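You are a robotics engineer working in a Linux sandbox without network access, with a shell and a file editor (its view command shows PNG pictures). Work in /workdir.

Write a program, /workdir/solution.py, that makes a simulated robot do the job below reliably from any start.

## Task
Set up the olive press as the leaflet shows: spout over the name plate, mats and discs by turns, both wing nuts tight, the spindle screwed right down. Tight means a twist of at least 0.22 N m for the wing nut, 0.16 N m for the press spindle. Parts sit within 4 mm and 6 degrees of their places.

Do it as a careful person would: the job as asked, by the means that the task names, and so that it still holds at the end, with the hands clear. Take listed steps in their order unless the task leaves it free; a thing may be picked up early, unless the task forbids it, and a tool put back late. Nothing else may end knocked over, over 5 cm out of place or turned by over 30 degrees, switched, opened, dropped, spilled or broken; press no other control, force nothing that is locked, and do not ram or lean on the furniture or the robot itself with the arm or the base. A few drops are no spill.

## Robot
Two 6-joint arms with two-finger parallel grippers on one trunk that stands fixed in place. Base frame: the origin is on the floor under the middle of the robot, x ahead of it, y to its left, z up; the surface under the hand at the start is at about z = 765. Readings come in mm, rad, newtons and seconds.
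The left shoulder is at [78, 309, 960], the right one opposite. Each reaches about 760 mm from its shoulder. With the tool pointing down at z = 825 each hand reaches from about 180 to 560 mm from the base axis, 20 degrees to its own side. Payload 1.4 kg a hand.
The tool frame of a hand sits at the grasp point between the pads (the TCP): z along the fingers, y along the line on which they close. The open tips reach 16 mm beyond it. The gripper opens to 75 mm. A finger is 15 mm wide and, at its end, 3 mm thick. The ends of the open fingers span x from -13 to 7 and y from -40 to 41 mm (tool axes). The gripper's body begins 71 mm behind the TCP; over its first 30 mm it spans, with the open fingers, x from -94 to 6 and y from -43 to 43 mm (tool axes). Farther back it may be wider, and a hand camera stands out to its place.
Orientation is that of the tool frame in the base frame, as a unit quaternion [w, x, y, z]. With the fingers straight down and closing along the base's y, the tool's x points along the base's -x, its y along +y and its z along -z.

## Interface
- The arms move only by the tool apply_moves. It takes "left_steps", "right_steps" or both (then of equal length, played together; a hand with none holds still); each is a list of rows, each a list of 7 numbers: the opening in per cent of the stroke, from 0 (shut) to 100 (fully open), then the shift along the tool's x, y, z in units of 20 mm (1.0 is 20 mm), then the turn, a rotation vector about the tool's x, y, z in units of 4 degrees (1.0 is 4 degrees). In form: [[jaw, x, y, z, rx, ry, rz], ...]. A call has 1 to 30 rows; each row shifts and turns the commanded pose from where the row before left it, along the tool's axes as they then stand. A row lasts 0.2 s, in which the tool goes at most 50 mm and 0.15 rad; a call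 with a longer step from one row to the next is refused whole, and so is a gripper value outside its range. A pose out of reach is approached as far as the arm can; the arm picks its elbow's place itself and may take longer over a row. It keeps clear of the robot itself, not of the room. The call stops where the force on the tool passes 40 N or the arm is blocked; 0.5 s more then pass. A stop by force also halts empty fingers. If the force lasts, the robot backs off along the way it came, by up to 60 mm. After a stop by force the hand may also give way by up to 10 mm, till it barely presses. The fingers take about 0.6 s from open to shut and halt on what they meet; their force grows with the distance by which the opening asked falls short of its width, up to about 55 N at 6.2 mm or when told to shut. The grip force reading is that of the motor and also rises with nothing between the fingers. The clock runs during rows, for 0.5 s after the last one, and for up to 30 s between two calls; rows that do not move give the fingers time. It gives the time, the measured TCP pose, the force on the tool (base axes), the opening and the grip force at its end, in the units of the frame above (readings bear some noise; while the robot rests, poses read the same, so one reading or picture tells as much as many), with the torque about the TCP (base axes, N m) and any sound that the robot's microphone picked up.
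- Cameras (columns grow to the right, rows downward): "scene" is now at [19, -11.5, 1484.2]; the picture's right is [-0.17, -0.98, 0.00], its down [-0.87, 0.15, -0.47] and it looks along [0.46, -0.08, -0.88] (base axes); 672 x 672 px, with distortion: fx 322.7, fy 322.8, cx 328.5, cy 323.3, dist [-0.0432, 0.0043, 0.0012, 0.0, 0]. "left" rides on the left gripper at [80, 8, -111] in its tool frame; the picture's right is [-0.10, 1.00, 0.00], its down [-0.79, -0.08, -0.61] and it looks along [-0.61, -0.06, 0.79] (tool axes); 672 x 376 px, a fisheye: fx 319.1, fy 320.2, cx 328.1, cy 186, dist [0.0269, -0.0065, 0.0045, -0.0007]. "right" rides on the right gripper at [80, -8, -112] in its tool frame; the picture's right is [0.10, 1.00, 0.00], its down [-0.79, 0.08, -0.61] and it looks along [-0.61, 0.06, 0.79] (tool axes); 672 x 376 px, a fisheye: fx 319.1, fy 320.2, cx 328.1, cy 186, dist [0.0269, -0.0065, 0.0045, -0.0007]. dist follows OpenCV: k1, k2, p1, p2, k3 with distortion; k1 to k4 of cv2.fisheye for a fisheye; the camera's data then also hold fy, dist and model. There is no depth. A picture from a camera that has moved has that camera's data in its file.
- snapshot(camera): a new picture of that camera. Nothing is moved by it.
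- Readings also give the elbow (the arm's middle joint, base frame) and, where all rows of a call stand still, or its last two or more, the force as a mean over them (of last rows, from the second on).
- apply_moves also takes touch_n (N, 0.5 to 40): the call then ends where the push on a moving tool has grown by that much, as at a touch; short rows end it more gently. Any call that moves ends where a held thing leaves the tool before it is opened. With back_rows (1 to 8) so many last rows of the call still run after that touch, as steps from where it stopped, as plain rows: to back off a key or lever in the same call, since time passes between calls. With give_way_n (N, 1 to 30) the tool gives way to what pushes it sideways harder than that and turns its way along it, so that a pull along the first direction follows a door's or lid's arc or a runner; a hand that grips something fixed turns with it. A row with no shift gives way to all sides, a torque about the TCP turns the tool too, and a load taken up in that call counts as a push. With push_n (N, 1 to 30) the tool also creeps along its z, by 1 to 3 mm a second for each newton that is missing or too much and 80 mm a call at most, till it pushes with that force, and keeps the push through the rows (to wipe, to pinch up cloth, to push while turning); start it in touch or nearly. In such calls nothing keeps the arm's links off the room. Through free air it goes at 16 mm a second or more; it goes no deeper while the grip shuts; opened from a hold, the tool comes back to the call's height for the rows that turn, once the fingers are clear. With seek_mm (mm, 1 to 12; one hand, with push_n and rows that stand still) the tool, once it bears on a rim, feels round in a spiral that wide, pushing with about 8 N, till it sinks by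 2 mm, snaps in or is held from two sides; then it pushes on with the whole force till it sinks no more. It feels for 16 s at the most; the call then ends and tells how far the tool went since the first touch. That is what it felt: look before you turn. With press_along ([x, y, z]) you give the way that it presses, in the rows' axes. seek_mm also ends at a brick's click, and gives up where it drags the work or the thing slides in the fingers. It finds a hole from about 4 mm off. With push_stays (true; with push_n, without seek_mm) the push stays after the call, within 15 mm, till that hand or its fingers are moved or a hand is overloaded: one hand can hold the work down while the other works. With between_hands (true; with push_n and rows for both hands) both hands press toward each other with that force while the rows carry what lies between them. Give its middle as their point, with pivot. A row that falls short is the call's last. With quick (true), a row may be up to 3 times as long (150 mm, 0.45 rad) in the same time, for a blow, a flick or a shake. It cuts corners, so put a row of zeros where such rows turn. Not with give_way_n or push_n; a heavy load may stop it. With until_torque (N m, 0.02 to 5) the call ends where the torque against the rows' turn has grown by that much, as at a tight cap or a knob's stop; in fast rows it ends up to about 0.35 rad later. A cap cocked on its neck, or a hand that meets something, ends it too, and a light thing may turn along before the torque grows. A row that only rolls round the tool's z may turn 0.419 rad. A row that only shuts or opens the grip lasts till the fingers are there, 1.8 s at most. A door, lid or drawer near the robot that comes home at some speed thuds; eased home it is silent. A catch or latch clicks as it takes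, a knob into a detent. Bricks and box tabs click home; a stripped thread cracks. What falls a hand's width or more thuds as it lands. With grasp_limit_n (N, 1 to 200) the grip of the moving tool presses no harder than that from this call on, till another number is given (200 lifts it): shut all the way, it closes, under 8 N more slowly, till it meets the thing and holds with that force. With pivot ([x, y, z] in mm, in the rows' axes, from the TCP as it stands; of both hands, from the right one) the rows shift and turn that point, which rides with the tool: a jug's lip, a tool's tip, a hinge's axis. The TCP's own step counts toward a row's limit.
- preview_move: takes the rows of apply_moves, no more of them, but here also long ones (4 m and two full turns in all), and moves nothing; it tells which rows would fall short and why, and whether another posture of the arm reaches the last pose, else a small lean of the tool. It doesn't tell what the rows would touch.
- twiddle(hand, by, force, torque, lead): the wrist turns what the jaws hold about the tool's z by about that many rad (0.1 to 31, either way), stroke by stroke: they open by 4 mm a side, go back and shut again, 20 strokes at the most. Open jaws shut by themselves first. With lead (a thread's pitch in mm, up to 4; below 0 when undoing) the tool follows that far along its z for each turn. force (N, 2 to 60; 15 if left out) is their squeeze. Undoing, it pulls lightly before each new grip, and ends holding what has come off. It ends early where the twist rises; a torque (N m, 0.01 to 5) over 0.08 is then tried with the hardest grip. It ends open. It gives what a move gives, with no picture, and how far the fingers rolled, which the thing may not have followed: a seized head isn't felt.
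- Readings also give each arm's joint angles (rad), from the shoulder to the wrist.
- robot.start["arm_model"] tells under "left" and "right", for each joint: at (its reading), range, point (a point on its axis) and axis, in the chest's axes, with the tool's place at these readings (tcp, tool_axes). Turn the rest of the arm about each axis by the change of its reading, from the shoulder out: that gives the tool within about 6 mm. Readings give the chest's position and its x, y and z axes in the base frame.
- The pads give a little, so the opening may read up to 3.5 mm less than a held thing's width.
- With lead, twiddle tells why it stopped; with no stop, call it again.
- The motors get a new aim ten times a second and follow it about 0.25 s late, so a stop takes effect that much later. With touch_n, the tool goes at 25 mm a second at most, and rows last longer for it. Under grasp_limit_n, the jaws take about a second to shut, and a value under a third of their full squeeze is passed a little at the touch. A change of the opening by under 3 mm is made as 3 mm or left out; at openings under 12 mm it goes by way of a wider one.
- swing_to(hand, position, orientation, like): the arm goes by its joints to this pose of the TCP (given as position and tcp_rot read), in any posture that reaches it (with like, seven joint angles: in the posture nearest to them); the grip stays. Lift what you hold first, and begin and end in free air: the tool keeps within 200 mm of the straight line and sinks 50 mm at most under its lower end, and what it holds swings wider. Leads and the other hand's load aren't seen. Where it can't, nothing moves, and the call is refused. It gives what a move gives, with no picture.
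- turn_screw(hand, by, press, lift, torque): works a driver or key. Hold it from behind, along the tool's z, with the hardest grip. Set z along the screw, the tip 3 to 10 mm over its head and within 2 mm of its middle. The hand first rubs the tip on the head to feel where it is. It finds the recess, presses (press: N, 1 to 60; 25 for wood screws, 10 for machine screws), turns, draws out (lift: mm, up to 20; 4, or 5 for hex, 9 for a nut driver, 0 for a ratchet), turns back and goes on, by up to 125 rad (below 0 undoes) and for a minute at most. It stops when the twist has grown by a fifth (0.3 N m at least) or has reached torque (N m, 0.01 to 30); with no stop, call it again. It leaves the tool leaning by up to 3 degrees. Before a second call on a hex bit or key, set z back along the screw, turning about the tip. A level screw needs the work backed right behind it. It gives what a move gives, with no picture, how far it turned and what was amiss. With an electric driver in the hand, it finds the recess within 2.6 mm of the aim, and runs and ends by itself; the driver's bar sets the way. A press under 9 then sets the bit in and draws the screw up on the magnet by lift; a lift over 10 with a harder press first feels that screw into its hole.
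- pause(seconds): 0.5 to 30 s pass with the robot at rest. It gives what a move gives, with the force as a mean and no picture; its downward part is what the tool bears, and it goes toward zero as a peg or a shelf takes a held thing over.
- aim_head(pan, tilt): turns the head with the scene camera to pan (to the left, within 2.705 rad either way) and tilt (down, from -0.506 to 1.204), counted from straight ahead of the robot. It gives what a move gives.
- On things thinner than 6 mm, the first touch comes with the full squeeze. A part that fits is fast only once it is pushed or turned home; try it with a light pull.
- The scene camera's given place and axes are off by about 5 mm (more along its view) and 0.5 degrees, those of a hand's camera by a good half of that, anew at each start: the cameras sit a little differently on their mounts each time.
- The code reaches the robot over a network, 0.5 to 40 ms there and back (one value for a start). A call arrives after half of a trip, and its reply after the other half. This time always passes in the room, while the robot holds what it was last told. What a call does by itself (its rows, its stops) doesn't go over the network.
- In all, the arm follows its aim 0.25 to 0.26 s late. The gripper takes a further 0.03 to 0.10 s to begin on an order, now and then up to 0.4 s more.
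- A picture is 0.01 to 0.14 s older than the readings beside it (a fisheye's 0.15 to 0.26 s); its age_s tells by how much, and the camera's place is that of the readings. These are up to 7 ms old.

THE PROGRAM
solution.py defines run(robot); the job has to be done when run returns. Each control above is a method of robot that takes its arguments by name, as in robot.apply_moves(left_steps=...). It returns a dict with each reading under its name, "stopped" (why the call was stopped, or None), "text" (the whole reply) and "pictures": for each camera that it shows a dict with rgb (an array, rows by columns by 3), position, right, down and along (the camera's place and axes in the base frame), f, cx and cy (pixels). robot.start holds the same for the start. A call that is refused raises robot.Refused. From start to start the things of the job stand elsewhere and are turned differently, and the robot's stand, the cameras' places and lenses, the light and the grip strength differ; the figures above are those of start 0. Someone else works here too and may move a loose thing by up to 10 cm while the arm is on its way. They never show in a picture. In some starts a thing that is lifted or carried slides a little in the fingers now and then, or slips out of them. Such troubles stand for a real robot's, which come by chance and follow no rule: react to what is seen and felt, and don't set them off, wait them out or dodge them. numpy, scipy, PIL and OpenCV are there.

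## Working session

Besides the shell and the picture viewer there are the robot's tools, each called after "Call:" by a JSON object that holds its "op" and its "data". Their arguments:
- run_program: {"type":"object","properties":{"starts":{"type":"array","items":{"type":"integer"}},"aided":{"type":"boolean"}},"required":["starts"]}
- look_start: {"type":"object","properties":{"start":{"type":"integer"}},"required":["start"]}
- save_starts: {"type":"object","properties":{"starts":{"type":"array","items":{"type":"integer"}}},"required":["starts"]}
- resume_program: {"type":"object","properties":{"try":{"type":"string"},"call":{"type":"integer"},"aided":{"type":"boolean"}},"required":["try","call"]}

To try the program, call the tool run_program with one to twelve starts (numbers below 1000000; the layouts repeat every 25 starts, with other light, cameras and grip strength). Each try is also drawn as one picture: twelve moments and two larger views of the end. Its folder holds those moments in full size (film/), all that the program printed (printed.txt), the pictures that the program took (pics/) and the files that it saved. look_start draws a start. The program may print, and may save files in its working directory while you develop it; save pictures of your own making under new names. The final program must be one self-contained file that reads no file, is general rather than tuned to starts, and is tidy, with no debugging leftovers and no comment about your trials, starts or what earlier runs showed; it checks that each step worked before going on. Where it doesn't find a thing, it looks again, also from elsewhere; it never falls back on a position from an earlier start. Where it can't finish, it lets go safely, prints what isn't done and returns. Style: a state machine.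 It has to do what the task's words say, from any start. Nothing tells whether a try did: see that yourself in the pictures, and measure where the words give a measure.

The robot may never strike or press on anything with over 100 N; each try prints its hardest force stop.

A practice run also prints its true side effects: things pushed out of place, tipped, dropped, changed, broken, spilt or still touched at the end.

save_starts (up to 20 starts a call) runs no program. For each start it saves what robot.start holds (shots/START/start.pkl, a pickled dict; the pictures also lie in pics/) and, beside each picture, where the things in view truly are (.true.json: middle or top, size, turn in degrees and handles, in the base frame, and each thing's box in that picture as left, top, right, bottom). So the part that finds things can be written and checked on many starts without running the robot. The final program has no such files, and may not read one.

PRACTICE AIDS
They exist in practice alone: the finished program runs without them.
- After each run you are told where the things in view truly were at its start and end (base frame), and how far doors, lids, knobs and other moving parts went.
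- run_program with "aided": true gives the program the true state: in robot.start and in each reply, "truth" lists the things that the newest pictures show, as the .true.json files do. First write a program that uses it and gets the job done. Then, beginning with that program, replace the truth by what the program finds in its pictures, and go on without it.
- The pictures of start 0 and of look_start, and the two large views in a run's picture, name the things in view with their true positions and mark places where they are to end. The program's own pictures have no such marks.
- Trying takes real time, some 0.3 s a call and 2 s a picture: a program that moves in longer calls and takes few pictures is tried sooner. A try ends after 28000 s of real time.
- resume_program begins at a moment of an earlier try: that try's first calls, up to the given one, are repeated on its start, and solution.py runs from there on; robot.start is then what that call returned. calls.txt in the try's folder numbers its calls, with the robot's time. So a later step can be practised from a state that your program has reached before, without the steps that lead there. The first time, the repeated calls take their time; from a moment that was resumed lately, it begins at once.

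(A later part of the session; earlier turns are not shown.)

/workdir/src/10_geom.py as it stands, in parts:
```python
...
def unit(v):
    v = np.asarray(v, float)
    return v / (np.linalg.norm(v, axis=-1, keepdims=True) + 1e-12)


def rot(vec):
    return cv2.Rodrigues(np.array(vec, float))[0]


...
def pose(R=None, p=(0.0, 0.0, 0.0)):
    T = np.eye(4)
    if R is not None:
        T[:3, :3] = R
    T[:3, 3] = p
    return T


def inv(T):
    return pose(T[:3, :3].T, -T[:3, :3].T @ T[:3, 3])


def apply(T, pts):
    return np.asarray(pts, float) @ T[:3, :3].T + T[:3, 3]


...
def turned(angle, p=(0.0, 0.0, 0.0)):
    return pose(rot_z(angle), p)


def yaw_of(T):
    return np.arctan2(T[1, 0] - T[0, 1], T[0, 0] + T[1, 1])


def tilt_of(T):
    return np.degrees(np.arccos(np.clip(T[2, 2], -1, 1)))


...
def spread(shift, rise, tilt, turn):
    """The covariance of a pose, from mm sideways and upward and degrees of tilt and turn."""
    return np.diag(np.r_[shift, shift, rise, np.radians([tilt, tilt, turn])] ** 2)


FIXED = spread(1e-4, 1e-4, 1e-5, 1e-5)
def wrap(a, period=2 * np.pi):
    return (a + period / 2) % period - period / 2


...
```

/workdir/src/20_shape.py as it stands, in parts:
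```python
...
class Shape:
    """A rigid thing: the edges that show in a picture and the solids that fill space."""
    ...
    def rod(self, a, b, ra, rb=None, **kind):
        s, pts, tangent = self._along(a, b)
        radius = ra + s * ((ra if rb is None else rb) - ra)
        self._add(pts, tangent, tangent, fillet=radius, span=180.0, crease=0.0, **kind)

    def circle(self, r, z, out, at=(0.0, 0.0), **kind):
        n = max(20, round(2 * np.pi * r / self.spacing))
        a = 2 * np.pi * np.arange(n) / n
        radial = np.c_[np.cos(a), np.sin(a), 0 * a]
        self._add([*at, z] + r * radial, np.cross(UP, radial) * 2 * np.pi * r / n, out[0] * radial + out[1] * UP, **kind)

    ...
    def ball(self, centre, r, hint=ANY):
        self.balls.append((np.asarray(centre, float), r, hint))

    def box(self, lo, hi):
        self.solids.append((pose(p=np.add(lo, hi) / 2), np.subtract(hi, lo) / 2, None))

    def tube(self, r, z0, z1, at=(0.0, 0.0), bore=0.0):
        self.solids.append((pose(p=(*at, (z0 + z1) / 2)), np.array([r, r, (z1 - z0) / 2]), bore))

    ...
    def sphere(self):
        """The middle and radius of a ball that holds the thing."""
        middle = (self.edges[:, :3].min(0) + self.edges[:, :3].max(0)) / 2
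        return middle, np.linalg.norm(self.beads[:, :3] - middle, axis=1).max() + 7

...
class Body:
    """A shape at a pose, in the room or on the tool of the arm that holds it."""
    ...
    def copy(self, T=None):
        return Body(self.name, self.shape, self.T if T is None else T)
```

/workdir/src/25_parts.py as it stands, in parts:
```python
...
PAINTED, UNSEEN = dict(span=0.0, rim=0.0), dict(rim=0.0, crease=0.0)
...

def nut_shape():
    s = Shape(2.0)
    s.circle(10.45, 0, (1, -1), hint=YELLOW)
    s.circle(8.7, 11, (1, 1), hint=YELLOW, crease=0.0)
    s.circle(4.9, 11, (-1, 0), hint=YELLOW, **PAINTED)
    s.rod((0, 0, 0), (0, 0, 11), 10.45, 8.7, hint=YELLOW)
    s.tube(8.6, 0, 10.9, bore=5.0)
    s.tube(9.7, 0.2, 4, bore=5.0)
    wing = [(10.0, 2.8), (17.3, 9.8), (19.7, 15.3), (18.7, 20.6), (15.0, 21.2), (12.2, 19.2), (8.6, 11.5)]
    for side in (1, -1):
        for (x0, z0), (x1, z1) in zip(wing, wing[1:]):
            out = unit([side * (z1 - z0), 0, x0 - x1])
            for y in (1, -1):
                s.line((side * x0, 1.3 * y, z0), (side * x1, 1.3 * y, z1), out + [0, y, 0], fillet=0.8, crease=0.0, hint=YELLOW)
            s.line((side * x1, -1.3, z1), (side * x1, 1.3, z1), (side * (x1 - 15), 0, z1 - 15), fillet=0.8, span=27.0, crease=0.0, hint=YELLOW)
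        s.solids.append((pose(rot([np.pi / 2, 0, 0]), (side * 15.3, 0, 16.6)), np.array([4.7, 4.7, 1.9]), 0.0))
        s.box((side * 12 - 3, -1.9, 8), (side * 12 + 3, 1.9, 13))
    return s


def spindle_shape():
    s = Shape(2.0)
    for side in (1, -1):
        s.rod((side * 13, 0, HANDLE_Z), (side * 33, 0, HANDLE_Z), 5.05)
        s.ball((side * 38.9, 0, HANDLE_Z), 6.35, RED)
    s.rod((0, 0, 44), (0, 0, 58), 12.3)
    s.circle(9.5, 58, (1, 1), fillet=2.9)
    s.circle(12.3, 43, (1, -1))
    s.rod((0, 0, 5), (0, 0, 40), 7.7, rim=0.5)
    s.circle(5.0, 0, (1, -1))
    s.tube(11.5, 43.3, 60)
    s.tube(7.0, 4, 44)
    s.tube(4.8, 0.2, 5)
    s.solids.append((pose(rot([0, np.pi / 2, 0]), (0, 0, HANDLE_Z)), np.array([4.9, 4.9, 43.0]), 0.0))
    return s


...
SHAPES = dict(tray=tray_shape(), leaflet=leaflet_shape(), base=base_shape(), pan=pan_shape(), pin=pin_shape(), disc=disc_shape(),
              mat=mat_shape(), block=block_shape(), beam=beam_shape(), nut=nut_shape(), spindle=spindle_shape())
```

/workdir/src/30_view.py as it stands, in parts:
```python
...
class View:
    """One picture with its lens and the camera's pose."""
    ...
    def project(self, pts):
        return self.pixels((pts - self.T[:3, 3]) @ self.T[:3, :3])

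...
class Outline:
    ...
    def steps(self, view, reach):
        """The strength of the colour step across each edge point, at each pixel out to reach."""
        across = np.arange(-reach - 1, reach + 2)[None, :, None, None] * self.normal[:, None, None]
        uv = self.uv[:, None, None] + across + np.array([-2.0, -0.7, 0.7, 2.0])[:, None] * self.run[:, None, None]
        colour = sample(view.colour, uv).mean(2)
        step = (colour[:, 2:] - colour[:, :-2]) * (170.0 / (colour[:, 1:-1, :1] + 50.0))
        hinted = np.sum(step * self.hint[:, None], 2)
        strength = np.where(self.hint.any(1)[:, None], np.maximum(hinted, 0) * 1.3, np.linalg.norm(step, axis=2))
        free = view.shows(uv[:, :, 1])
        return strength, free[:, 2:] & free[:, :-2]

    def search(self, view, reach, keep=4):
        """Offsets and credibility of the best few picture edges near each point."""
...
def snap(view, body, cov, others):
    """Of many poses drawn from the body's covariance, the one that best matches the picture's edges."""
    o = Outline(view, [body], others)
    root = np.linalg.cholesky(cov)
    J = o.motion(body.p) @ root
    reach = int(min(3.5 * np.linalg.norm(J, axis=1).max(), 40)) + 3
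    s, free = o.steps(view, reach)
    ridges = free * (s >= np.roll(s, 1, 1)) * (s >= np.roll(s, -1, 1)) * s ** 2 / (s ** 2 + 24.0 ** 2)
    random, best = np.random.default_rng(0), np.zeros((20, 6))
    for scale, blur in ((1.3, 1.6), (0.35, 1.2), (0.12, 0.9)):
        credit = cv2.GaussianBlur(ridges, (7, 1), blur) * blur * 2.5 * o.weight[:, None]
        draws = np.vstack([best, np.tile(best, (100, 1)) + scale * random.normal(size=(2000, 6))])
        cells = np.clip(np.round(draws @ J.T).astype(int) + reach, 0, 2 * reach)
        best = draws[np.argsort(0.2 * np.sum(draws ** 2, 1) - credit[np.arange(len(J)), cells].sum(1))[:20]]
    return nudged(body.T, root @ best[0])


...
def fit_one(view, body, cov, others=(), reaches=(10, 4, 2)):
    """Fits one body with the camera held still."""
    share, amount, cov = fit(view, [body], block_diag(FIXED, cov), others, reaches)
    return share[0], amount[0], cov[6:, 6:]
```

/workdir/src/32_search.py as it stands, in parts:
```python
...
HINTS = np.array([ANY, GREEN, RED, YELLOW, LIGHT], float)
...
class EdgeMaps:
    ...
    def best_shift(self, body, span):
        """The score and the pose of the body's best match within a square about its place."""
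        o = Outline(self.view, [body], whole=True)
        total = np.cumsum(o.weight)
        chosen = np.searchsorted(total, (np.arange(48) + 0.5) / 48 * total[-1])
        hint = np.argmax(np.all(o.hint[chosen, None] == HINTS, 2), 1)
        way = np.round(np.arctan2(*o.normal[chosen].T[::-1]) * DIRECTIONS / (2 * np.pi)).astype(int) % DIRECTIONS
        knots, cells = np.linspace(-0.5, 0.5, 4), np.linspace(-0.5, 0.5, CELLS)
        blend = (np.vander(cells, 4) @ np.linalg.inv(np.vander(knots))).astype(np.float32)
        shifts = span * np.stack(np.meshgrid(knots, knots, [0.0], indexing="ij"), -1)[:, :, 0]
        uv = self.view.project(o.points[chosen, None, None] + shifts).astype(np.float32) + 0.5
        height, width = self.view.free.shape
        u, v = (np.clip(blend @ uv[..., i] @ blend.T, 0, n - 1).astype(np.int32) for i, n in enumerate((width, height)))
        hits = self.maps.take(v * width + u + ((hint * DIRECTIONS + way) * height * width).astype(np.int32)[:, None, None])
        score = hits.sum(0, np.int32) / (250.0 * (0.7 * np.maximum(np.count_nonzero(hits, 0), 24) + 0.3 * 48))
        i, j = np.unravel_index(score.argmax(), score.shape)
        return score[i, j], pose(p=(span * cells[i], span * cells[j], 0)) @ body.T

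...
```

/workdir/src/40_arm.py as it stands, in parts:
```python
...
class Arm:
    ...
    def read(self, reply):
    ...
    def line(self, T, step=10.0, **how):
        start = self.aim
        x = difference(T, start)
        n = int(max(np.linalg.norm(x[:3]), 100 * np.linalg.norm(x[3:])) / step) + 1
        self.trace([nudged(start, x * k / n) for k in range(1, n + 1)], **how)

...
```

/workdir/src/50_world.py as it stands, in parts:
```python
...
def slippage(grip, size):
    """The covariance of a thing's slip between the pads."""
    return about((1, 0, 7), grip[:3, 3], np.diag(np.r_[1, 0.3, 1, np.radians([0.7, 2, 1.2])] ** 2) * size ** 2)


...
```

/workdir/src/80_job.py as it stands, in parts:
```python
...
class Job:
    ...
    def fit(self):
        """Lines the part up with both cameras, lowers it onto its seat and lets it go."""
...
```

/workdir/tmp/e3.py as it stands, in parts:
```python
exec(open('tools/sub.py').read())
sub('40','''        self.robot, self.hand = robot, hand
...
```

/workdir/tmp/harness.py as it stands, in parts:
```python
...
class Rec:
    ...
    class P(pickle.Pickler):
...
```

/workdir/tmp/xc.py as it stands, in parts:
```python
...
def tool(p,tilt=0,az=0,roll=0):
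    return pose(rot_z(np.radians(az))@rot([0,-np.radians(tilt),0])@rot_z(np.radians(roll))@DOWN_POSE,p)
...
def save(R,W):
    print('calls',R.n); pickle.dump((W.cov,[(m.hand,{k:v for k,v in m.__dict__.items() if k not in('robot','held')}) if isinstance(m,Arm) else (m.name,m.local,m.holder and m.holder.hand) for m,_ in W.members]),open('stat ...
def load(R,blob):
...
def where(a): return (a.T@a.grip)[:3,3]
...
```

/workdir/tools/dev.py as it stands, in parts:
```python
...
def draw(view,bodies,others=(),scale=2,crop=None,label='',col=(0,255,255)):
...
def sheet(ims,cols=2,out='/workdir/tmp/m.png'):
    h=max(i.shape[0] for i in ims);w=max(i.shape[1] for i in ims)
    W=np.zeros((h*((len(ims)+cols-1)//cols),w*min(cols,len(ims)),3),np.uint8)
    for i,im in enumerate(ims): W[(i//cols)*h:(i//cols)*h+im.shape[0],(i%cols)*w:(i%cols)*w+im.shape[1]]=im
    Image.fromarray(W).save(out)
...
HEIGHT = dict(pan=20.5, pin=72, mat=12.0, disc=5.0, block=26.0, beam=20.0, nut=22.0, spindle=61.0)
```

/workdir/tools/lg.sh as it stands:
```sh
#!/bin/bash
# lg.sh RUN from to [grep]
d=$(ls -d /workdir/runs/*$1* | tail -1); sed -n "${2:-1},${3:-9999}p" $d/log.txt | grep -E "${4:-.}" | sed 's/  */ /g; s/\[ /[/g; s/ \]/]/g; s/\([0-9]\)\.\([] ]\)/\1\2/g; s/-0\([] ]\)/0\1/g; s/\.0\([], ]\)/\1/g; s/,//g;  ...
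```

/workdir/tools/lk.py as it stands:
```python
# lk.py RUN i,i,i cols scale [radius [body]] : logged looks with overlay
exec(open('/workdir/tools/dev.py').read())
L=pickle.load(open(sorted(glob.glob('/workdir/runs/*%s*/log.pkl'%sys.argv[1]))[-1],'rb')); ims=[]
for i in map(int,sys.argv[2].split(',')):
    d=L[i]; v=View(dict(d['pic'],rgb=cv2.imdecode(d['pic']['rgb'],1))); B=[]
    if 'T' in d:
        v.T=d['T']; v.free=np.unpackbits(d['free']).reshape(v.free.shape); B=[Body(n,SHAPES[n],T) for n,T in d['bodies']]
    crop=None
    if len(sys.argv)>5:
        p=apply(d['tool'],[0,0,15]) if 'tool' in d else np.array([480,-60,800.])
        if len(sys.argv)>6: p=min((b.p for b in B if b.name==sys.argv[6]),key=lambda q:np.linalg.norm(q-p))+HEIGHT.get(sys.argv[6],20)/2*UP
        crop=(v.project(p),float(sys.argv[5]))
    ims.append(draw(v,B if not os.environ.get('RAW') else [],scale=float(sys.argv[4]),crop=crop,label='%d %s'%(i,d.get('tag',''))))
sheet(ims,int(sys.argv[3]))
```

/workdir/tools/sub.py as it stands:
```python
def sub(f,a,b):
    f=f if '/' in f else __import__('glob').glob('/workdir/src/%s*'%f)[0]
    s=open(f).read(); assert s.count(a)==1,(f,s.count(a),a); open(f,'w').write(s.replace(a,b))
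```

```bash
cd /workdir && cat > tools/slip.py <<'EOF'
exec(open('/workdir/tools/dev.py').read())
import re
NAMES={'olive press base':'base','oil pan':'pan','centre pin':'pin','steel disc':'disc','filled olive mat':'mat','pressing block':'block','cross beam':'beam','wing nut':'nut','press spindle':'spindle'}
MID=dict(pan=(-14.5,0,10.2),pin=(0,0,36),disc=(0,0,2.5),mat=(0,0,6),block=(0,0,13),beam=(0,0,10),nut=(0,0,10.7),spindle=(0,0,30.3),base=(0,0,81))
for d in sorted(glob.glob('/workdir/runs/%s*/'%sys.argv[1])):
    L=pickle.load(open(d+'log.pkl','rb')); st=None; out=[]; seq=[]
    def flush():
        if seq and max(np.abs(s[3]).max() for s in seq)>float(sys.argv[2]): print(d[-3:-1],nm,*['%d%s %.2f e%s t%d/%.0f'%(s[0],s[1],s[2],s[3].round().astype(int).tolist(),s[4],s[5]) for s in seq[:4]])
    for l in open(d+'log.txt'):
        m=re.search(r'\d+ \d+s ([A-Z_]+) (\w*) ?(\w*)',l)
        if m:
            st=m[1]
            if st in('PICK','INSPECT'): flush(); seq=[]; held=False; nm=m[2]
        if 'closed' in l and st=='PICK': held=True
        m=re.search(r'\[(\d+)\](\w) \w+ ([\d.]+)/\d+ d\S+ \[(.*?)\]',l)
        if m and st=='FIT':
            e=L[int(m[1])]; p=np.array(m[4].split(),float)
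            def err(n,p):
                T=min((T for k,T in e['bodies'] if k==n),key=lambda T:np.linalg.norm(T[:3,3]-p)); c=apply(T,MID[n]); tt=[t for t in e['truth'] if NAMES.get(t['name'])==n]
                t=min(tt,key=lambda t:np.linalg.norm(t['centre']-c)); return t['centre']-c,t['tilt'],tilt_of(T)
            try: a,b=err(nm,p),err('base',p); seq.append((int(m[1]),m[2],float(m[3]),a[0]-b[0],a[1],min(a[2],180-a[2])))
            except ValueError: pass
    flush()
EOF
python tools/slip.py 025 2.2 | sed 's/, /,/g'
```

```text
50 block 50r 0.48 e[-2,0,2] t0/1 51l 0.73 e[-1,0,1] t0/1 52r 0.52 e[-2,-1,1] t1/0 53l 0.71 e[-1,0,1] t1/0
50 beam 58l 0.43 e[-1,-1,-5] t4/0 59r 0.21 e[-1,-1,-5] t4/0 60l 0.45 e[0,0,-6] t4/0 61r 0.19 e[0,0,-6] t4/0
50 nut 72r 0.26 e[-1,0,0] t2/1 73r 0.30 e[-4,-6,1] t2/1 74r 0.30 e[-5,-6,2] t2/0 75r 0.30 e[-5,-6,2] t2/0
53 pin 18r 0.66 e[-1,0,4] t4/1 19l 0.50 e[0,1,3] t4/2
54 beam 57l 0.44 e[-1,-1,-3] t2/1 58r 0.52 e[-1,-1,-3] t2/1 59l 0.66 e[-1,-2,-1] t2/2 60r 0.72 e[0,-2,0] t2/2
55 beam 56r 0.41 e[0,-1,-3] t1/1 57l 0.59 e[0,-1,-2] t1/1 58r 0.40 e[0,-1,-3] t2/0 59l 0.61 e[0,0,-2] t2/0
55 spindle 135r 0.54 e[1,4,2] t2/1 136l 0.59 e[0,3,2] t2/1 137r 0.55 e[1,5,1] t1/1 138l 0.62 e[0,4,1] t1/0
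56 mat 51l 0.39 e[0,-1,0] t0/0 52r 0.34 e[0,-1,0] t0/0 53l 0.39 e[0,-2,0] t0/0 54r 0.33 e[-1,-2,0] t0/0
56 block 61r 0.54 e[-3,-1,2] t1/0 62l 0.54 e[-2,0,1] t1/1
56 beam 67l 0.40 e[0,1,-2] t2/0 68r 0.58 e[0,1,0] t2/1
56 nut 73r 0.27 e[0,1,-3] t1/0 74r 0.27 e[-1,-2,2] t1/0 75r 0.28 e[-1,-2,2] t1/1 76r 0.29 e[-1,-3,2] t1/1
61 disc 33l 0.57 e[0,-2,-1] t0/1 34r 0.67 e[0,-2,0] t0/1
62 pin 14r 0.53 e[-1,-3,2] t1/0 15l 0.83 e[0,-2,1] t1/0
63 disc 39l 0.70 e[-3,-2,-1] t1/0 53l 0.70 e[-3,-2,-1] t0/0 67l 0.72 e[-3,-3,-1] t0/0 81l 0.71 e[-3,-3,0] t1/0
66 pan 19r 0.65 e[14,15,0] t1/2 20l 0.55 e[14,15,0] t1/2 21r 0.64 e[13,15,0] t2/2 22l 0.55 e[13,15,0] t2/2
67 pin 14r 0.45 e[2,-1,-7] t7/2 15l 0.33 e[2,0,-7] t7/2 16r 0.46 e[1,-1,-6] t8/1 17l 0.38 e[0,-1,-5] t8/1
67 disc 32l 0.45 e[3,-1,-4] t3/2 33r 0.29 e[3,-1,-4] t3/2
69 pin 14r 0.65 e[-1,0,3] t4/1 15l 0.54 e[0,1,2] t4/0
69 disc 38l 0.70 e[1,-3,-1] t0/0 39r 0.68 e[0,-2,0] t0/0
69 spindle 123r 0.47 e[-1,-1,3] t1/0 124l 0.73 e[-1,-1,2] t1/0
71 block 61r 0.46 e[-1,-3,2] t1/0 62l 0.56 e[-1,-2,1] t1/0
71 nut 73r 0.32 e[1,0,0] t1/1 74r 0.32 e[1,0,0] t1/1 75r 0.31 e[1,0,1] t1/1 76r 0.31 e[1,0,1] t1/1
71 nut 90r 0.31 e[-1,-1,1] t1/1 91r 0.32 e[-1,-1,1] t1/1 92r 0.31 e[-1,-1,1] t1/1 93r 0.31 e[-1,-1,1] t1/1
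```

```bash
cd /workdir && python tools/lk.py 025_start50 58,59 2 1.3 130 beam; cp tmp/m.png tmp/a.png; python tools/lk.py 025_start67 14,15 2 1.3 130 pin; cat > tools/j.py <<'EOF'
from PIL import Image
a,b=Image.open('/workdir/tmp/a.png'),Image.open('/workdir/tmp/m.png'); c=Image.new('RGB',(a.width+b.width,max(a.height,b.height))); c.paste(a,(0,0)); c.paste(b,(a.width,0)); c.save('/workdir/tmp/m.png')
EOF
python tools/j.py; cat tools/dev.py; sed -n '1,/def line/p' src/20_shape.py
```

```text
import glob,pickle,sys,os,time
from PIL import Image
for f in sorted(glob.glob('/workdir/src/*.py')): exec(compile(open(f).read(),f,'exec'))
np.set_printoptions(precision=2,suppress=True,linewidth=170)
def draw(view,bodies,others=(),scale=2,crop=None,label='',col=(0,255,255)):
    im=cv2.resize(view.rgb.astype(np.uint8),None,fx=scale,fy=scale,interpolation=cv2.INTER_CUBIC)
    if bodies:
        o=Outline(view,bodies,others)
        for uv in o.uv:
            p=np.round((uv+.5)*scale-.5).astype(int); cv2.circle(im,tuple(map(int,p)),1 if scale>=3 else 0,col,-1)
            if scale<3: cv2.circle(im,(int(p[0])+1,int(p[1])),0,col,-1)
    if crop is not None:
        c,r=crop; c=(np.array(c)*scale).astype(int); r=int(r*scale)
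        im=cv2.getRectSubPix(im,(2*r,2*r),(float(c[0]),float(c[1])))
    if view.fisheye: im=im[::-1,::-1].copy()
    cv2.putText(im,label,(3,14),0,.5,(255,255,0),1)
    return im
def sheet(ims,cols=2,out='/workdir/tmp/m.png'):
    h=max(i.shape[0] for i in ims);w=max(i.shape[1] for i in ims)
    W=np.zeros((h*((len(ims)+cols-1)//cols),w*min(cols,len(ims)),3),np.uint8)
    for i,im in enumerate(ims): W[(i//cols)*h:(i//cols)*h+im.shape[0],(i%cols)*w:(i%cols)*w+im.shape[1]]=im
    Image.fromarray(W).save(out)
if os.path.exists('/workdir/tmp/m.png'): os.remove('/workdir/tmp/m.png')
def plot(series,w=400,h=220,label='',ylim=None):
    im=np.full((h,w,3),255,np.uint8); X=np.concatenate([s[0] for s in series]); Y=np.concatenate([s[1] for s in series]); x0,x1=X.min(),X.max(); y0,y1=ylim or (Y.min(),Y.max())
    f=lambda x,y:np.c_[(np.array(x)-x0)/(x1-x0+1e-9)*(w-10)+5,h-5-(np.array(y)-y0)/(y1-y0+1e-9)*(h-25)].astype(np.int32)
    cv2.polylines(im,[f([x0,x1],[0,0])],False,(200,200,200))
    for s,c in zip(series,[(200,0,0),(0,140,0),(0,0,220),(0,0,0),(200,0,200),(0,170,170)]*9): cv2.polylines(im,[f(*s)],False,c,1,cv2.LINE_AA)
    cv2.putText(im,'%s x %.3g..%.3g y %.4g..%.4g'%(label,x0,x1,y0,y1),(3,12),0,.4,(0,0,0)); return im
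U6=np.array([1,1,1,57.3,57.3,57.3])
NAMES={'press part tray':'tray','olive press base':'base','oil pan':'pan','centre pin':'pin','steel disc':'disc','filled olive mat':'mat','pressing block':'block','cross beam':'beam','wing nut':'nut','press spindle':'spindle','olive press leaflet':'leaflet'}
HEIGHT = dict(pan=20.5, pin=72, mat=12.0, disc=5.0, block=26.0, beam=20.0, nut=22.0, spindle=61.0)


# ------------------------------------------------------------------ shapes

# Colour steps from a part's own side of an edge outward, in (light, red-green, yellow-blue).
ANY, GREEN, RED, YELLOW, LIGHT, DARK = (0, 0, 0), (0, 1, 0), (0, -1, 0), (0, 0, -1), (-1, 0, 0), (1, 0, 0)


class Shape:
    """A rigid thing: the edges that show in a picture and the solids that fill space."""

    def __init__(self, spacing=3.0):
        self.spacing = spacing
        self.edges = np.zeros((0, 17))
        self.balls = []
        self.solids = []
        self.sockets = {}

    def _add(self, pts, tangent, out, hint=ANY, fillet=0.0, span=45.0, rim=1.0, crease=1.0):
        rows = np.zeros((len(pts), 17))
        rows[:, 0:3], rows[:, 3:6], rows[:, 6:9], rows[:, 9:12] = pts, tangent, unit(out), hint
        rows[:, 12], rows[:, 13], rows[:, 14], rows[:, 15] = fillet, np.radians(span), rim, crease
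        rows[:, 16] = self.edges[-1, 16] + 1 if len(self.edges) else 0
        self.edges = np.vstack([self.edges, rows])

    def _along(self, a, b):
        a, b = np.asarray(a, float), np.asarray(b, float)
        n = max(2, round(np.linalg.norm(b - a) / self.spacing))
        s = (np.arange(n) + 0.5) / n
        return s, a + s[:, None] * (b - a), (b - a) / n

    def line(self, a, b, out, **kind):
```

View /workdir/tmp/m.png

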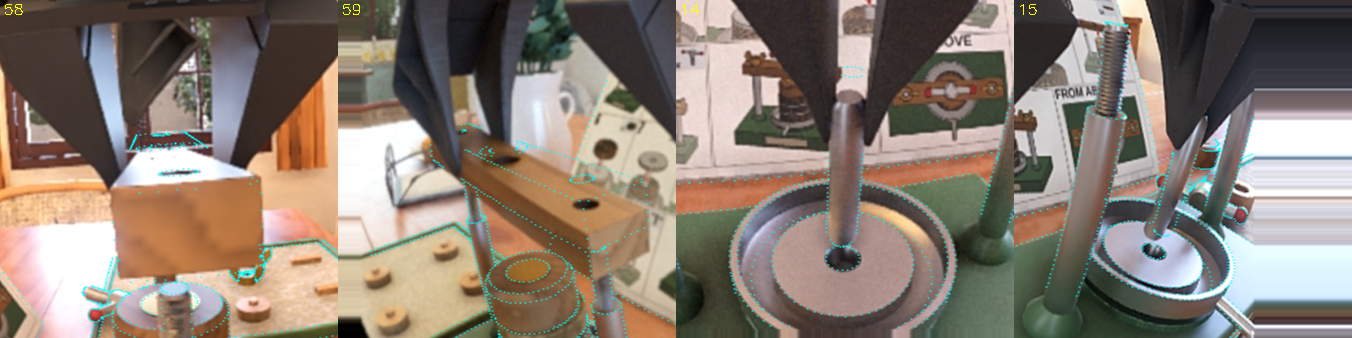

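```bash
cd /workdir && cat > tmp/e4.py <<'EOF'
exec(open('tools/sub.py').read())
sub('20','''# Colour steps from a part's own side of an edge outward, in (light, red-green, yellow-blue).
ANY, GREEN, RED, YELLOW, LIGHT, DARK = (0, 0, 0), (0, 1, 0), (0, -1, 0), (0, 0, -1), (-1, 0, 0), (1, 0, 0)
''','''# Colour steps from a part's own side of an edge outward, in (light, red-green, yellow-blue); the shorter, the less sure.
ANY, GREEN, RED, YELLOW, LIGHT, DARK = (0, 0, 0), (0, 1, 0), (0, -1, 0), (0, 0, -1), (-1, 0, 0), (1, 0, 0)
GOLDEN = (0, 0, -0.5)
''')
sub('30','''        hinted = np.sum(step * self.hint[:, None], 2)
        strength = np.where(self.hint.any(1)[:, None], np.maximum(hinted, 0) * 1.3, np.linalg.norm(step, axis=2))
''','''        unsure = 1 - np.linalg.norm(self.hint, axis=1, keepdims=True)
        strength = np.maximum(1.3 * np.sum(step * unit(self.hint)[:, None], 2), unsure * np.linalg.norm(step, axis=2))
''')
sub('32','''        hint = np.argmax(np.all(o.hint[chosen, None] == HINTS, 2), 1)''','''        hint = np.argmax(o.hint[chosen] @ HINTS.T, 1)''')
s=open('src/25_parts.py').read(); a=s.index('def nut_shape'); b=s.index('def spindle_shape')
open('src/25_parts.py','w').write(s[:a]+s[a:b].replace('YELLOW','GOLDEN')+s[b:])
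sub('30','''    random, best = np.random.default_rng(0), np.zeros((20, 6))
    for scale, blur in ((1.3, 1.6), (0.35, 1.2), (0.12, 0.9)):
        credit = cv2.GaussianBlur(ridges, (7, 1), blur) * blur * 2.5 * o.weight[:, None]
        draws = np.vstack([best, np.tile(best, (100, 1)) + scale * random.normal(size=(2000, 6))])''','''    random, best = np.random.default_rng(0), np.zeros((40, 6))
    for scale, blur in ((1.2, 2.0), (0.4, 1.5), (0.15, 1.2), (0.06, 0.9)):
        credit = np.minimum(cv2.GaussianBlur(ridges, (9, 1), blur) * blur * 2.5, 1) * o.weight[:, None]
        draws = np.vstack([best, np.tile(best, (100, 1)) + scale * random.normal(size=(4000, 6))])''')
EOF
python tmp/e4.py; cat > tmp/lp.py <<'EOF'
exec(open('/workdir/tools/dev.py').read())
import re
MID=dict(pan=(0,0,10.2),pin=(0,0,36),disc=(0,0,2.5),mat=(0,0,6),block=(0,0,13),beam=(0,0,10),nut=(0,0,10.7),spindle=(0,0,30.3),base=(0,0,81))
res=[]
for d in sorted(glob.glob('/workdir/runs/025*/')):
    L=pickle.load(open(d+'log.pkl','rb')); st=None; n=0
    for l in open(d+'log.txt'):
        m=re.search(r'\d+ \d+s ([A-Z_]+) (\w*) ?(\w*)',l)
        if m:
            st=m[1]
            if st=='FIT': nm,hand=m[2],m[3][0]
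            if st=='PICK': n=0
        m=re.search(r'\[(\d+)\](\w) \w+ ([\d.]+)/\d+ d\S+ \[(.*?)\]',l)
        if m and st=='FIT' and n<2:
            n+=1; e=L[int(m[1])]; p=np.array(m[4].split(),float)
            v=View(dict(e['pic'],rgb=cv2.imdecode(e['pic']['rgb'],1))); v.T=e['T']; v.free=np.unpackbits(e['free']).reshape(v.free.shape); B=[Body(k,SHAPES[k],T) for k,T in e['bodies']]
            if m[2]==hand: tool=e['tool']
            b=min((x for x in B if x.name==nm),key=lambda x:np.linalg.norm(x.p-p)); O=[x for x in B if x is not b]
            def err(x):
                c=apply(x.T,MID[x.name] if x.name!='pan' else (-14.5,0,10.2)); t=min((t for t in e['truth'] if NAMES.get(t['name'])==x.name),key=lambda t:np.linalg.norm(t['centre']-c)); return t['centre']-c
            R=np.kron(np.eye(2),tool[:3,:3]); G=inv(tool)@b.T; tight,wide=(R@slippage(G,s)@R.T for s in(0.7,3.5))
            near,far=b.copy(),b.copy(snap(v,b,wide,O))
            (s0,a0,_),(s1,a1,_)=fit_one(v,near,tight,O,(4,3,2)),fit_one(v,far,wide,O,(4,3,2))
            try: eb=err([x for x in B if x.name=='base'][0]); e0,e1=(np.linalg.norm(err(x)-eb) for x in(near,far))
            except ValueError: continue
            res.append((d[-3:-1],nm,m[1],m[2]==hand,s0,a0,s1,a1,e0,e1))
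for r in res:
    gain=r[6]*r[7]-r[4]*r[5]-0.25*(r[7]-r[5])
    if r[8]>3.5 or gain>2 or (r[3] and r[4]<.38): print('%s %s %s %d %.2f/%d -> %.2f/%d  e %.1f -> %.1f'%r,'gain %.1f'%gain)
print(len(res))
EOF
python tmp/lp.py
```

```text
Traceback (most recent call last):
  File "/workdir/tmp/lp.py", line 22, in <module>
    near,far=b.copy(),b.copy(snap(v,b,wide,O))
                             ~~~~^^^^^^^^^^^^
  File "/workdir/src/30_view.py", line 150, in snap
    draws = np.vstack([best, np.tile(best, (100, 1)) + scale * random.normal(size=(4000, 6))])
                             ~~~~~~~~~~~~~~~~~~~~~~~~^~~~~~~~~~~~~~~~~~~~~~~~~~~~~~~~~~~~~~~
ValueError: operands could not be broadcast together with shapes (2000,6) (4000,6) 
```

```bash
cd /workdir && sed -i 's/cells\].sum(1))\[:20\]\]/cells].sum(1))[:40]]/' src/30_view.py && python tmp/lp.py | sed 's/0\././g' | paste - - 
```

```text
50 beam 58 1 .45/105 -> .44/105  e 5.7 -> 5.1 gain -1.0	50 beam 59 0 .21/88 -> .65/100  e 5.2 -> 2.5 gain 44.1
50 nut 72 1 .34/39 -> .36/39  e .5 -> 3.1 gain .6	50 nut 73 1 .27/33 -> .33/37  e 7.5 -> 1.3 gain 2.2
53 pin 18 1 .66/40 -> .66/40  e 4.4 -> 4.9 gain .2	54 beam 57 1 .47/113 -> .66/118  e 3.9 -> 2.1 gain 24.3
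55 beam 57 0 .65/77 -> .73/77  e 1.4 -> .3 gain 6.0	55 nut 70 1 .34/28 -> .50/33  e .6 -> 2.7 gain 5.7
55 spindle 135 1 .55/65 -> .58/64  e 5.5 -> 6.6 gain 1.4	55 spindle 136 0 .61/35 -> .61/38  e 3.7 -> 3.9 gain 1.1
56 beam 67 1 .40/104 -> .54/100  e 2.5 -> 8.2 gain 13.2	56 nut 73 1 .15/38 -> .42/42  e 2.9 -> 2.2 gain 11.2
61 beam 65 1 .36/117 -> .55/119  e 2.1 -> 1.1 gain 22.2	61 beam 66 0 .63/93 -> .69/92  e .8 -> 1.6 gain 4.6
62 spindle 132 1 .48/84 -> .62/85  e 1.5 -> 7.8 gain 11.9	63 pan 9 0 .62/131 -> .64/129  e .8 -> .4 gain 2.5
63 mat 22 0 .28/36 -> .36/34  e 1.1 -> .5 gain 2.9	63 disc 39 1 .70/66 -> .70/66  e 4.3 -> 4.4 gain -.0
63 disc 53 1 .71/66 -> .70/66  e 4.0 -> 4.1 gain -.0	66 pan 19 1 .65/239 -> .65/239  e 2.5 -> 2.5 gain .1
66 pan 20 0 .56/97 -> .56/98  e 2.3 -> 2.2 gain .8	66 mat 69 1 .37/134 -> .38/133  e 1.0 -> 1.5 gain .4
67 pan 9 0 .67/126 -> .71/123  e .6 -> 1.4 gain 3.9	67 pin 14 1 .45/48 -> .65/47  e 7.1 -> 1.6 gain 8.8
67 pin 15 0 .51/30 -> .75/32  e 6.4 -> 1.5 gain 8.4	67 disc 32 1 .46/65 -> .73/70  e 4.2 -> 1.5 gain 19.9
67 disc 33 0 .29/28 -> .58/34  e 4.7 -> .6 gain 1.1	67 block 58 1 .47/96 -> .50/96  e 2.0 -> 2.1 gain 2.4
69 pin 15 0 .56/30 -> .67/28  e 2.1 -> 1.7 gain 2.8	69 mat 21 0 .37/29 -> .45/28  e 1.3 -> 1.4 gain 2.4
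69 disc 38 1 .70/64 -> .70/64  e 3.9 -> 4.6 gain .1	71 mat 42 0 .40/36 -> .46/36  e .9 -> .8 gain 2.1
71 block 61 1 .46/91 -> .45/93  e 3.5 -> 3.5 gain -.4	242
```

```bash
cd /workdir && python tools/lk.py 025_start62 132 1 2 90 spindle; cp tmp/m.png tmp/a.png; python tools/lk.py 025_start55 135,136 2 2 90 spindle; python tools/j.py; W=105 tools/lg.sh 025_start55 408 420
```

```text
 settle 4 lower True mouth [0.3 0.2 5.2] from [-1 0.9 3.1] to [1.2 1.9 2.7]
 wind r 60 tz 0.02 open 22.7
 thread False [538.6 -0.2 918.4] y21 t0.6
 [139]r spindle 0.56/64 d2.2/0.8 [541.5 -5.9 928.2] y80 t0.9 T [544 -1] z928 y-98 t1 LOW leaflet 0.20/73
 [140]l spindle 0.60/37 d1.7/0.7 [542.8 -4.9 927.7] y80 t0.4 T [544 -1] z928 y-98 t1
 settle 4 lower True mouth [0.3 -0.2 5.3] from [0 -0.2 2.7] to [0.4 1.2 2.9]
 wind r 60 tz 0.02 open 22.7
 thread False [536.8 -3.6 920.2] y21 t1.0
 [141]r spindle 0.55/64 d2.0/0.8 [540.9 -6.7 928.3] y80 t0.7 T [543 -1] z929 y-98 t1 LOW leaflet 0.19/73
 [142]l spindle 0.61/36 d1.8/0.8 [542.2 -5.7 928] y80 t0.1 T [543 -1] z929 y-98 t1
 settle 4 lower False mouth [0.7 0.8 5.3] from [-0.7 0.2 1] to [0.4 4.8 3.9]
 [143]r spindle 0.57/65 d2.6/1 [542.6 -6.8 925.3] y80 t1.2 T [546 -1] z925 y-98 t1 LOW leaflet 0.18/73
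 [144]l spindle 0.57/36 d1.9/0.6 [543.9 -5.5 925] y80 t0.7 T [546 -1] z925 y-98 t1
```

View /workdir/tmp/m.png

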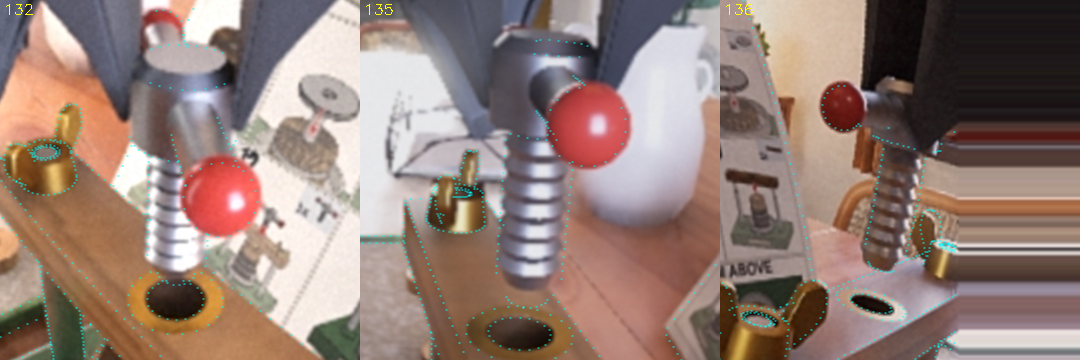

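```bash
cd /workdir && sed -n '/def line/,/def box(/p' src/20_shape.py; cat > tmp/cs.py <<'EOF'
exec(open('/workdir/tools/dev.py').read())
import re
def collect(nm,runs,per=6,far=260):
    out=[]
    for d in [x for r in runs for x in sorted(glob.glob('/workdir/runs/%s*/'%r))]:
        L=pickle.load(open(d+'log.pkl','rb')); got=[]
        for i,e in enumerate(L):
            if 'T' not in e: continue
            B=[Body(k,SHAPES[k],T) for k,T in e['bodies']]; c=[b for b in B if b.name==nm]
            if not c: continue
            b=min(c,key=lambda b:np.linalg.norm(b.p-e['tool'][:3,3]))
            if np.linalg.norm(b.p-e['tool'][:3,3])>110 or max([s[2] for s in e['seen'] if s[0]==nm and s[1]>.3]+[0])<25: continue
            tt=[t for t in e['truth'] if NAMES.get(t['name'])==nm]; ref=min((x for x in B if x.name in('base','tray')),key=lambda x:np.linalg.norm((x.p-b.p)[:2])-100*(x.name=='tray'))
            rt=[t for t in e['truth'] if NAMES.get(t['name'])==ref.name and np.linalg.norm((t['centre']-ref.p)[:2])<30]
            if not tt or not rt: continue
            t=min(tt,key=lambda t:np.linalg.norm(t['centre']-b.p))
            if t['tilt']>2: continue
            T=turned(yaw_of(b.T)+wrap(np.radians(t['yaw'])-yaw_of(b.T),np.pi),[*(t['centre']-(rt[0]['centre']-ref.p))[:2],t['centre'][2]*.5+.5*(t['foot_top_z'][0]+HEIGHT[nm]/2)-HEIGHT[nm]/2])
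            got.append((e,T,[x for x in B if x is not b],d[-3:-1]+':%d'%i))
        for e,T,O,tag in got[:per]:
            v=View(dict(e['pic'],rgb=cv2.imdecode(e['pic']['rgb'],1))); v.T=e['T']; v.free=np.unpackbits(e['free']).reshape(v.free.shape); out.append((v,T,O,tag))
    return out
def tune(make,P,D,steps=(0.6,0.3,0.15)):
    Ts=[T for _,T,_,_ in D]
    def score(P,keep=False):
        s=make(**P); tot=[]
        for i,(v,T,O,tag) in enumerate(D):
            b=Body('x',s,Ts[i]); sh,am,_=fit(v,[b],block_diag(FIXED,spread(.5,.5,1,1)),O,(5,3,2) if keep else (2,),[v.T,T]); tot.append(sh[0])
            if keep: Ts[i]=b.T
        return np.mean(tot)
    for st in steps:
        best=score(P,True); best=score(P); print('start %.3f'%best,end=' ')
        for k in P:
            for sg in(1,-1):
                while True:
                    Q=dict(P,**{k:round(P[k]+sg*st,2)}); s=score(Q)
                    if s>best+.0008: best,P=s,Q
                    else: break
        print('%.3f'%best,P,flush=True)
    s=make(**P); E=[]
    for i,(v,T,O,tag) in enumerate(D):
        b=Body('x',s,Ts[i]); fit_one(v,b,spread(5,5,5,5),O,(4,3,2,2)); E.append([(b.p-T[:3,3])@unit(b.p-v.T[:3,3]),Ts[i][2,3]-T[2,3]])
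    print('free along-sight error, dz',np.mean(E,0),np.std(E,0))
    sheet([draw(v,[Body('x',s,Ts[i])],O,3,(v.project(apply(Ts[i],s.sphere[0])),s.sphere[1]*1.5),tag) for i,(v,T,O,tag) in list(enumerate(D))[2::7][:3]],3)
    return P
EOF
cat > tmp/cs1.py <<'EOF'
exec(open('/workdir/tmp/cs.py').read())
def make(bx,br,hz,hr,R,z0,z1,rt,zt,sr,fr,fz):
    s=Shape(2.0)
    for side in(1,-1):
        s.rod((side*13,0,hz),(side*32,0,hz),hr); s.ball((side*bx,0,hz),br,RED)
    s.rod((0,0,z0+1),(0,0,z1),R); s.circle(R,z1,(0.92,0.38),span=22.5); s.circle(rt,zt,(0.38,0.92),span=22.5); s.circle(R,z0,(1,-1))
    s.rod((0,0,5),(0,0,40),sr,rim=0.5); s.circle(fr,fz,(1,-1))
    s.tube(R-.4,z0+.3,z1-.2); s.tube(rt-.4,z1-1,zt-.3); s.tube(6.5,5,44); s.tube(fr-.3,fz+.2,5); s.solids.append((pose(rot([0,np.pi/2,0]),(0,0,hz)),np.array([hr-.2,hr-.2,42.0]),0.0))
    return s
D=collect('spindle',['024','025_start55','025_start62','025_start69'],7); print(len(D),[(t['size'],t['foot_top_z']) for t in pickle.load(open('/workdir/runs/024_start10/log.pkl','rb'))[33]['truth'] if 'spindle' in t['name']])
tune(make,dict(bx=38.9,br=6.5,hz=52.5,hr=5.05,R=12.2,z0=43,z1=58,rt=9.5,zt=61,sr=7.6,fr=5,fz=0),D)
EOF
time python tmp/cs1.py
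```

```text
    def line(self, a, b, out, **kind):
        _, pts, tangent = self._along(a, b)
        self._add(pts, tangent, out, **kind)

    def rod(self, a, b, ra, rb=None, **kind):
        s, pts, tangent = self._along(a, b)
        radius = ra + s * ((ra if rb is None else rb) - ra)
        self._add(pts, tangent, tangent, fillet=radius, span=180.0, crease=0.0, **kind)

    def circle(self, r, z, out, at=(0.0, 0.0), **kind):
        n = max(20, round(2 * np.pi * r / self.spacing))
        a = 2 * np.pi * np.arange(n) / n
        radial = np.c_[np.cos(a), np.sin(a), 0 * a]
        self._add([*at, z] + r * radial, np.cross(UP, radial) * 2 * np.pi * r / n, out[0] * radial + out[1] * UP, **kind)

    def box_edges(self, lo, hi, fillet=0.0, **kind):
        middle, half = np.add(lo, hi) / 2, np.subtract(hi, lo) / 2 - fillet
        for axis in range(3):
            for signs in ((1, 1), (1, -1), (-1, 1), (-1, -1)):
                out, run = np.insert(np.array(signs, float), axis, 0.0), np.eye(3)[axis]
                self.line(middle + (out - run) * half, middle + (out + run) * half, out, fillet=fillet, **kind)

    def ball(self, centre, r, hint=ANY):
        self.balls.append((np.asarray(centre, float), r, hint))

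    def box(self, lo, hi):
28 [([91.0, 24.0, 61.0], [930.0, 993.0])]
start 0.475 0.559 {'bx': 38.9, 'br': 7.1, 'hz': 51.3, 'hr': 5.65, 'R': 12.2, 'z0': 41.2, 'z1': 58, 'rt': 8.9, 'zt': 61, 'sr': 7.6, 'fr': 5, 'fz': 0}
start 0.633 0.647 {'bx': 38.6, 'br': 7.1, 'hz': 51.0, 'hr': 5.35, 'R': 12.2, 'z0': 41.2, 'z1': 58, 'rt': 9.2, 'zt': 61, 'sr': 7.6, 'fr': 5, 'fz': -0.3}
start 0.648 0.649 {'bx': 38.6, 'br': 7.1, 'hz': 51.0, 'hr': 5.5, 'R': 12.2, 'z0': 41.2, 'z1': 58, 'rt': 9.2, 'zt': 61, 'sr': 7.6, 'fr': 5, 'fz': -0.3}
free along-sight error, dz [ 0.66 -0.2 ] [1.08 0.41]
real	0m11.845s
user	0m11.833s
sys	0m0.184s
```

View /workdir/tmp/m.png

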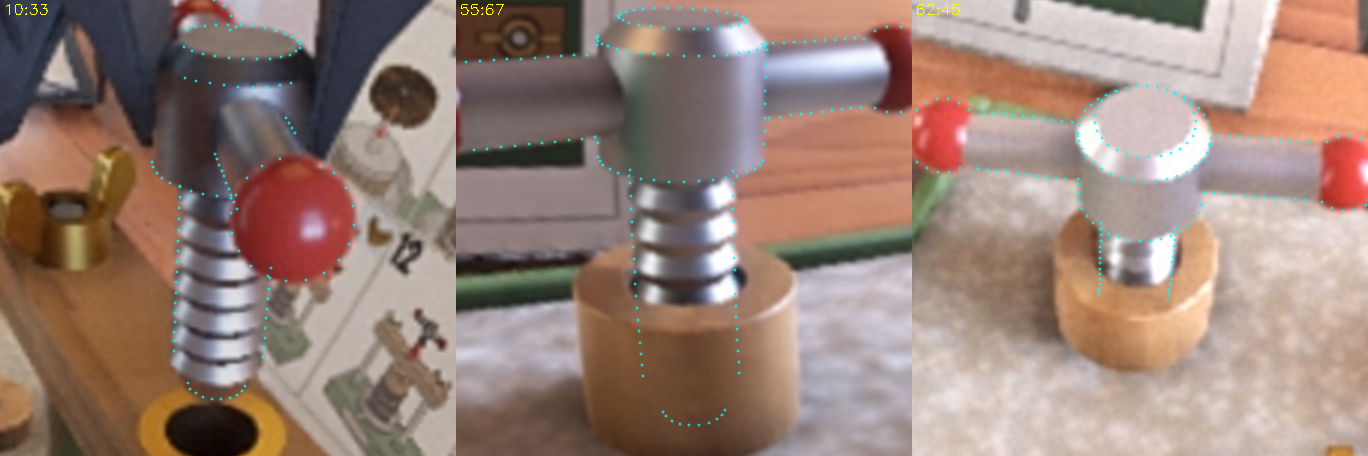

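```bash
cd /workdir && cat > tmp/cs2.py <<'EOF'
exec(open('/workdir/tmp/cs.py').read())
def nut(r0,r1,h,bore,t,f,x0,z0,x1,z1,x2,z2,x3,z3,x4,z4,x5,z5,x6):
    s = Shape(2.0)
    s.circle(r0, 0, (1, -1), hint=GOLDEN)
    s.circle(r1, h, (1, 1), hint=GOLDEN, crease=0.0)
    s.circle(bore, h, (-1, 0), hint=GOLDEN, **PAINTED)
    s.rod((0, 0, 0), (0, 0, h), r0, r1, hint=GOLDEN)
    s.tube(r1-.1, 0, h-.1, bore=bore+.1)
    s.tube(9.7, 0.2, 4, bore=5.0)
    wing = [(x0,z0),(x1,z1),(x2,z2),(x3,z3),(x4,z4),(x5,z5),(x6, 11.5)]
    for side in (1, -1):
        for (x0, z0), (x1, z1) in zip(wing, wing[1:]):
            out = unit([side * (z1 - z0), 0, x0 - x1])
            for y in (1, -1):
                s.line((side * x0, t * y, z0), (side * x1, t * y, z1), out + [0, y, 0], fillet=f, crease=0.0, hint=GOLDEN)
            s.line((side * x1, -t, z1), (side * x1, t, z1), (side * (x1 - 15), 0, z1 - 15), fillet=f, span=27.0, crease=0.0, hint=GOLDEN)
        s.solids.append((pose(rot([np.pi / 2, 0, 0]), (side * 15.3, 0, 16.6)), np.array([4.7, 4.7, 1.9]), 0.0))
        s.box((side * 12 - 3, -1.9, 8), (side * 12 + 3, 1.9, 13))
    return s
def pin(r,e,z0,z1):
    s = Shape(2.0); s.rod((0, 0, 3), (0, 0, 69), r); s.circle(e, z1, (1, 1), rim=2.5); s.circle(e, z0, (1, -1), rim=2.5); s.tube(r-.05, 3, 69); s.tube(e-.1, z0, z1); return s
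def disc(r,b,h,f):
    s = Shape(); s.circle(r-f, h-f, (1, 1), fillet=f, crease=0.5); s.circle(r-f, f, (1, -1), fillet=f, crease=0.5); s.circle(b, h, (-1, 1)); s.tube(r-.6, 0.3, h-.3, bore=b+.25); return s
def block(r0,r1,z1,r2,z2,r3):
    s = Shape(); s.circle(r0, 0.3, (1, -1)); s.circle(r1, z1, (0.92, 0.38), span=22.5); s.circle(r2, z2, (0.38, 0.92), span=22.5, crease=0.3); s.rod((0, 0, 1), (0, 0, 21), r1)
    s.circle(r3, 26.1, (1, 0), hint=YELLOW, **PAINTED); s.tube(min(r0,r1)-.2, 0.5, z1-.2, bore=6.6); s.tube(r2-.4, 20, z2-.2); return s
def mat(r,b,h,r1,r2):
    s = Shape(); s.circle(r, h-1.2, (1, 1), fillet=1.15, crease=0.0); s.circle(r, 1.3, (1, -1), fillet=1.15, crease=0.0); s.circle(b, h, (-1, 0), hint=LIGHT, **PAINTED); s.circle(r1, h-.1, (-1, 0), hint=RED, **PAINTED); s.circle(r2, h-.1, (1, 0), hint=RED, **PAINTED); s.tube(r+.6, 0.5, h-.5, bore=b+.3); return s
P=dict(nut=dict(r0=10.45,r1=8.7,h=11,bore=4.9,t=1.3,f=.8,x0=10,z0=2.8,x1=17.3,z1=9.8,x2=19.7,z2=15.3,x3=18.7,z3=20.6,x4=15,z4=21.2,x5=12.2,z5=19.2,x6=8.6),pin=dict(r=5.95,e=4.3,z0=0,z1=72),disc=dict(r=30.1,b=6.45,h=4.9,f=1.55),block=dict(r0=27.7,r1=27.8,z1=21.6,r2=24.8,z2=25.8,r3=13.5),mat=dict(r=28.6,b=6.3,h=12,r1=20.9,r2=24.5))
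for nm in('pin','disc','block','mat','nut'):
    D=collect(nm,['025'],4 if nm=='nut' else 3); print(nm,len(D))
    with contextlib.redirect_stdout(io:=__import__('io').StringIO()): tune(globals()[nm],P[nm],D,(0.4,0.2,0.1))
    o=io.getvalue().split('\n'); print(o[0][:11],o[2][12:],o[3])
EOF
time python tmp/cs2.py
```

```text
pin 36
start 0.586 0.604 {'r': 5.75, 'e': 4.1, 'z0': 0.4, 'z1': 72.9} free along-sight error, dz [ 0.24 -0.23] [1.01 0.18]
disc 36
start 0.638 0.657 {'r': 30.1, 'b': 6.45, 'h': 5.3, 'f': 1.15} free along-sight error, dz [ 0.64 -0.14] [0.81 0.23]
block 30
start 0.500 0.641 {'r0': 27.2, 'r1': 27.8, 'z1': 22.1, 'r2': 24.6, 'z2': 25.0, 'r3': 14.1} free along-sight error, dz [-0.18  0.12] [0.7 0.4]
mat 36
start 0.451 0.582 {'r': 28.7, 'b': 6.6, 'h': 11.6, 'r1': 21.5, 'r2': 23.7} free along-sight error, dz [-0.74  0.32] [0.85 0.23]
nut 40
start 0.553 0.607 {'r0': 10.45, 'r1': 9.4, 'h': 10.9, 'bore': 4.5, 't': 1.3, 'f': 0.8, 'x0': 11.2, 'z0': 2.8, 'x1': 18.2, 'z1': 10.2, 'x2': 19.3, 'z2': 15.3, 'x3': 17.9, 'z3': 20.6, 'x4': 15, 'z4': 21.2, 'x5': 11.4, 'z5': 19.2, 'x6': 8.6} free along-sight error, dz [ 0.23 -0.16] [1.35 0.29]
real	0m34.348s
user	0m33.746s
sys	0m0.787s
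```

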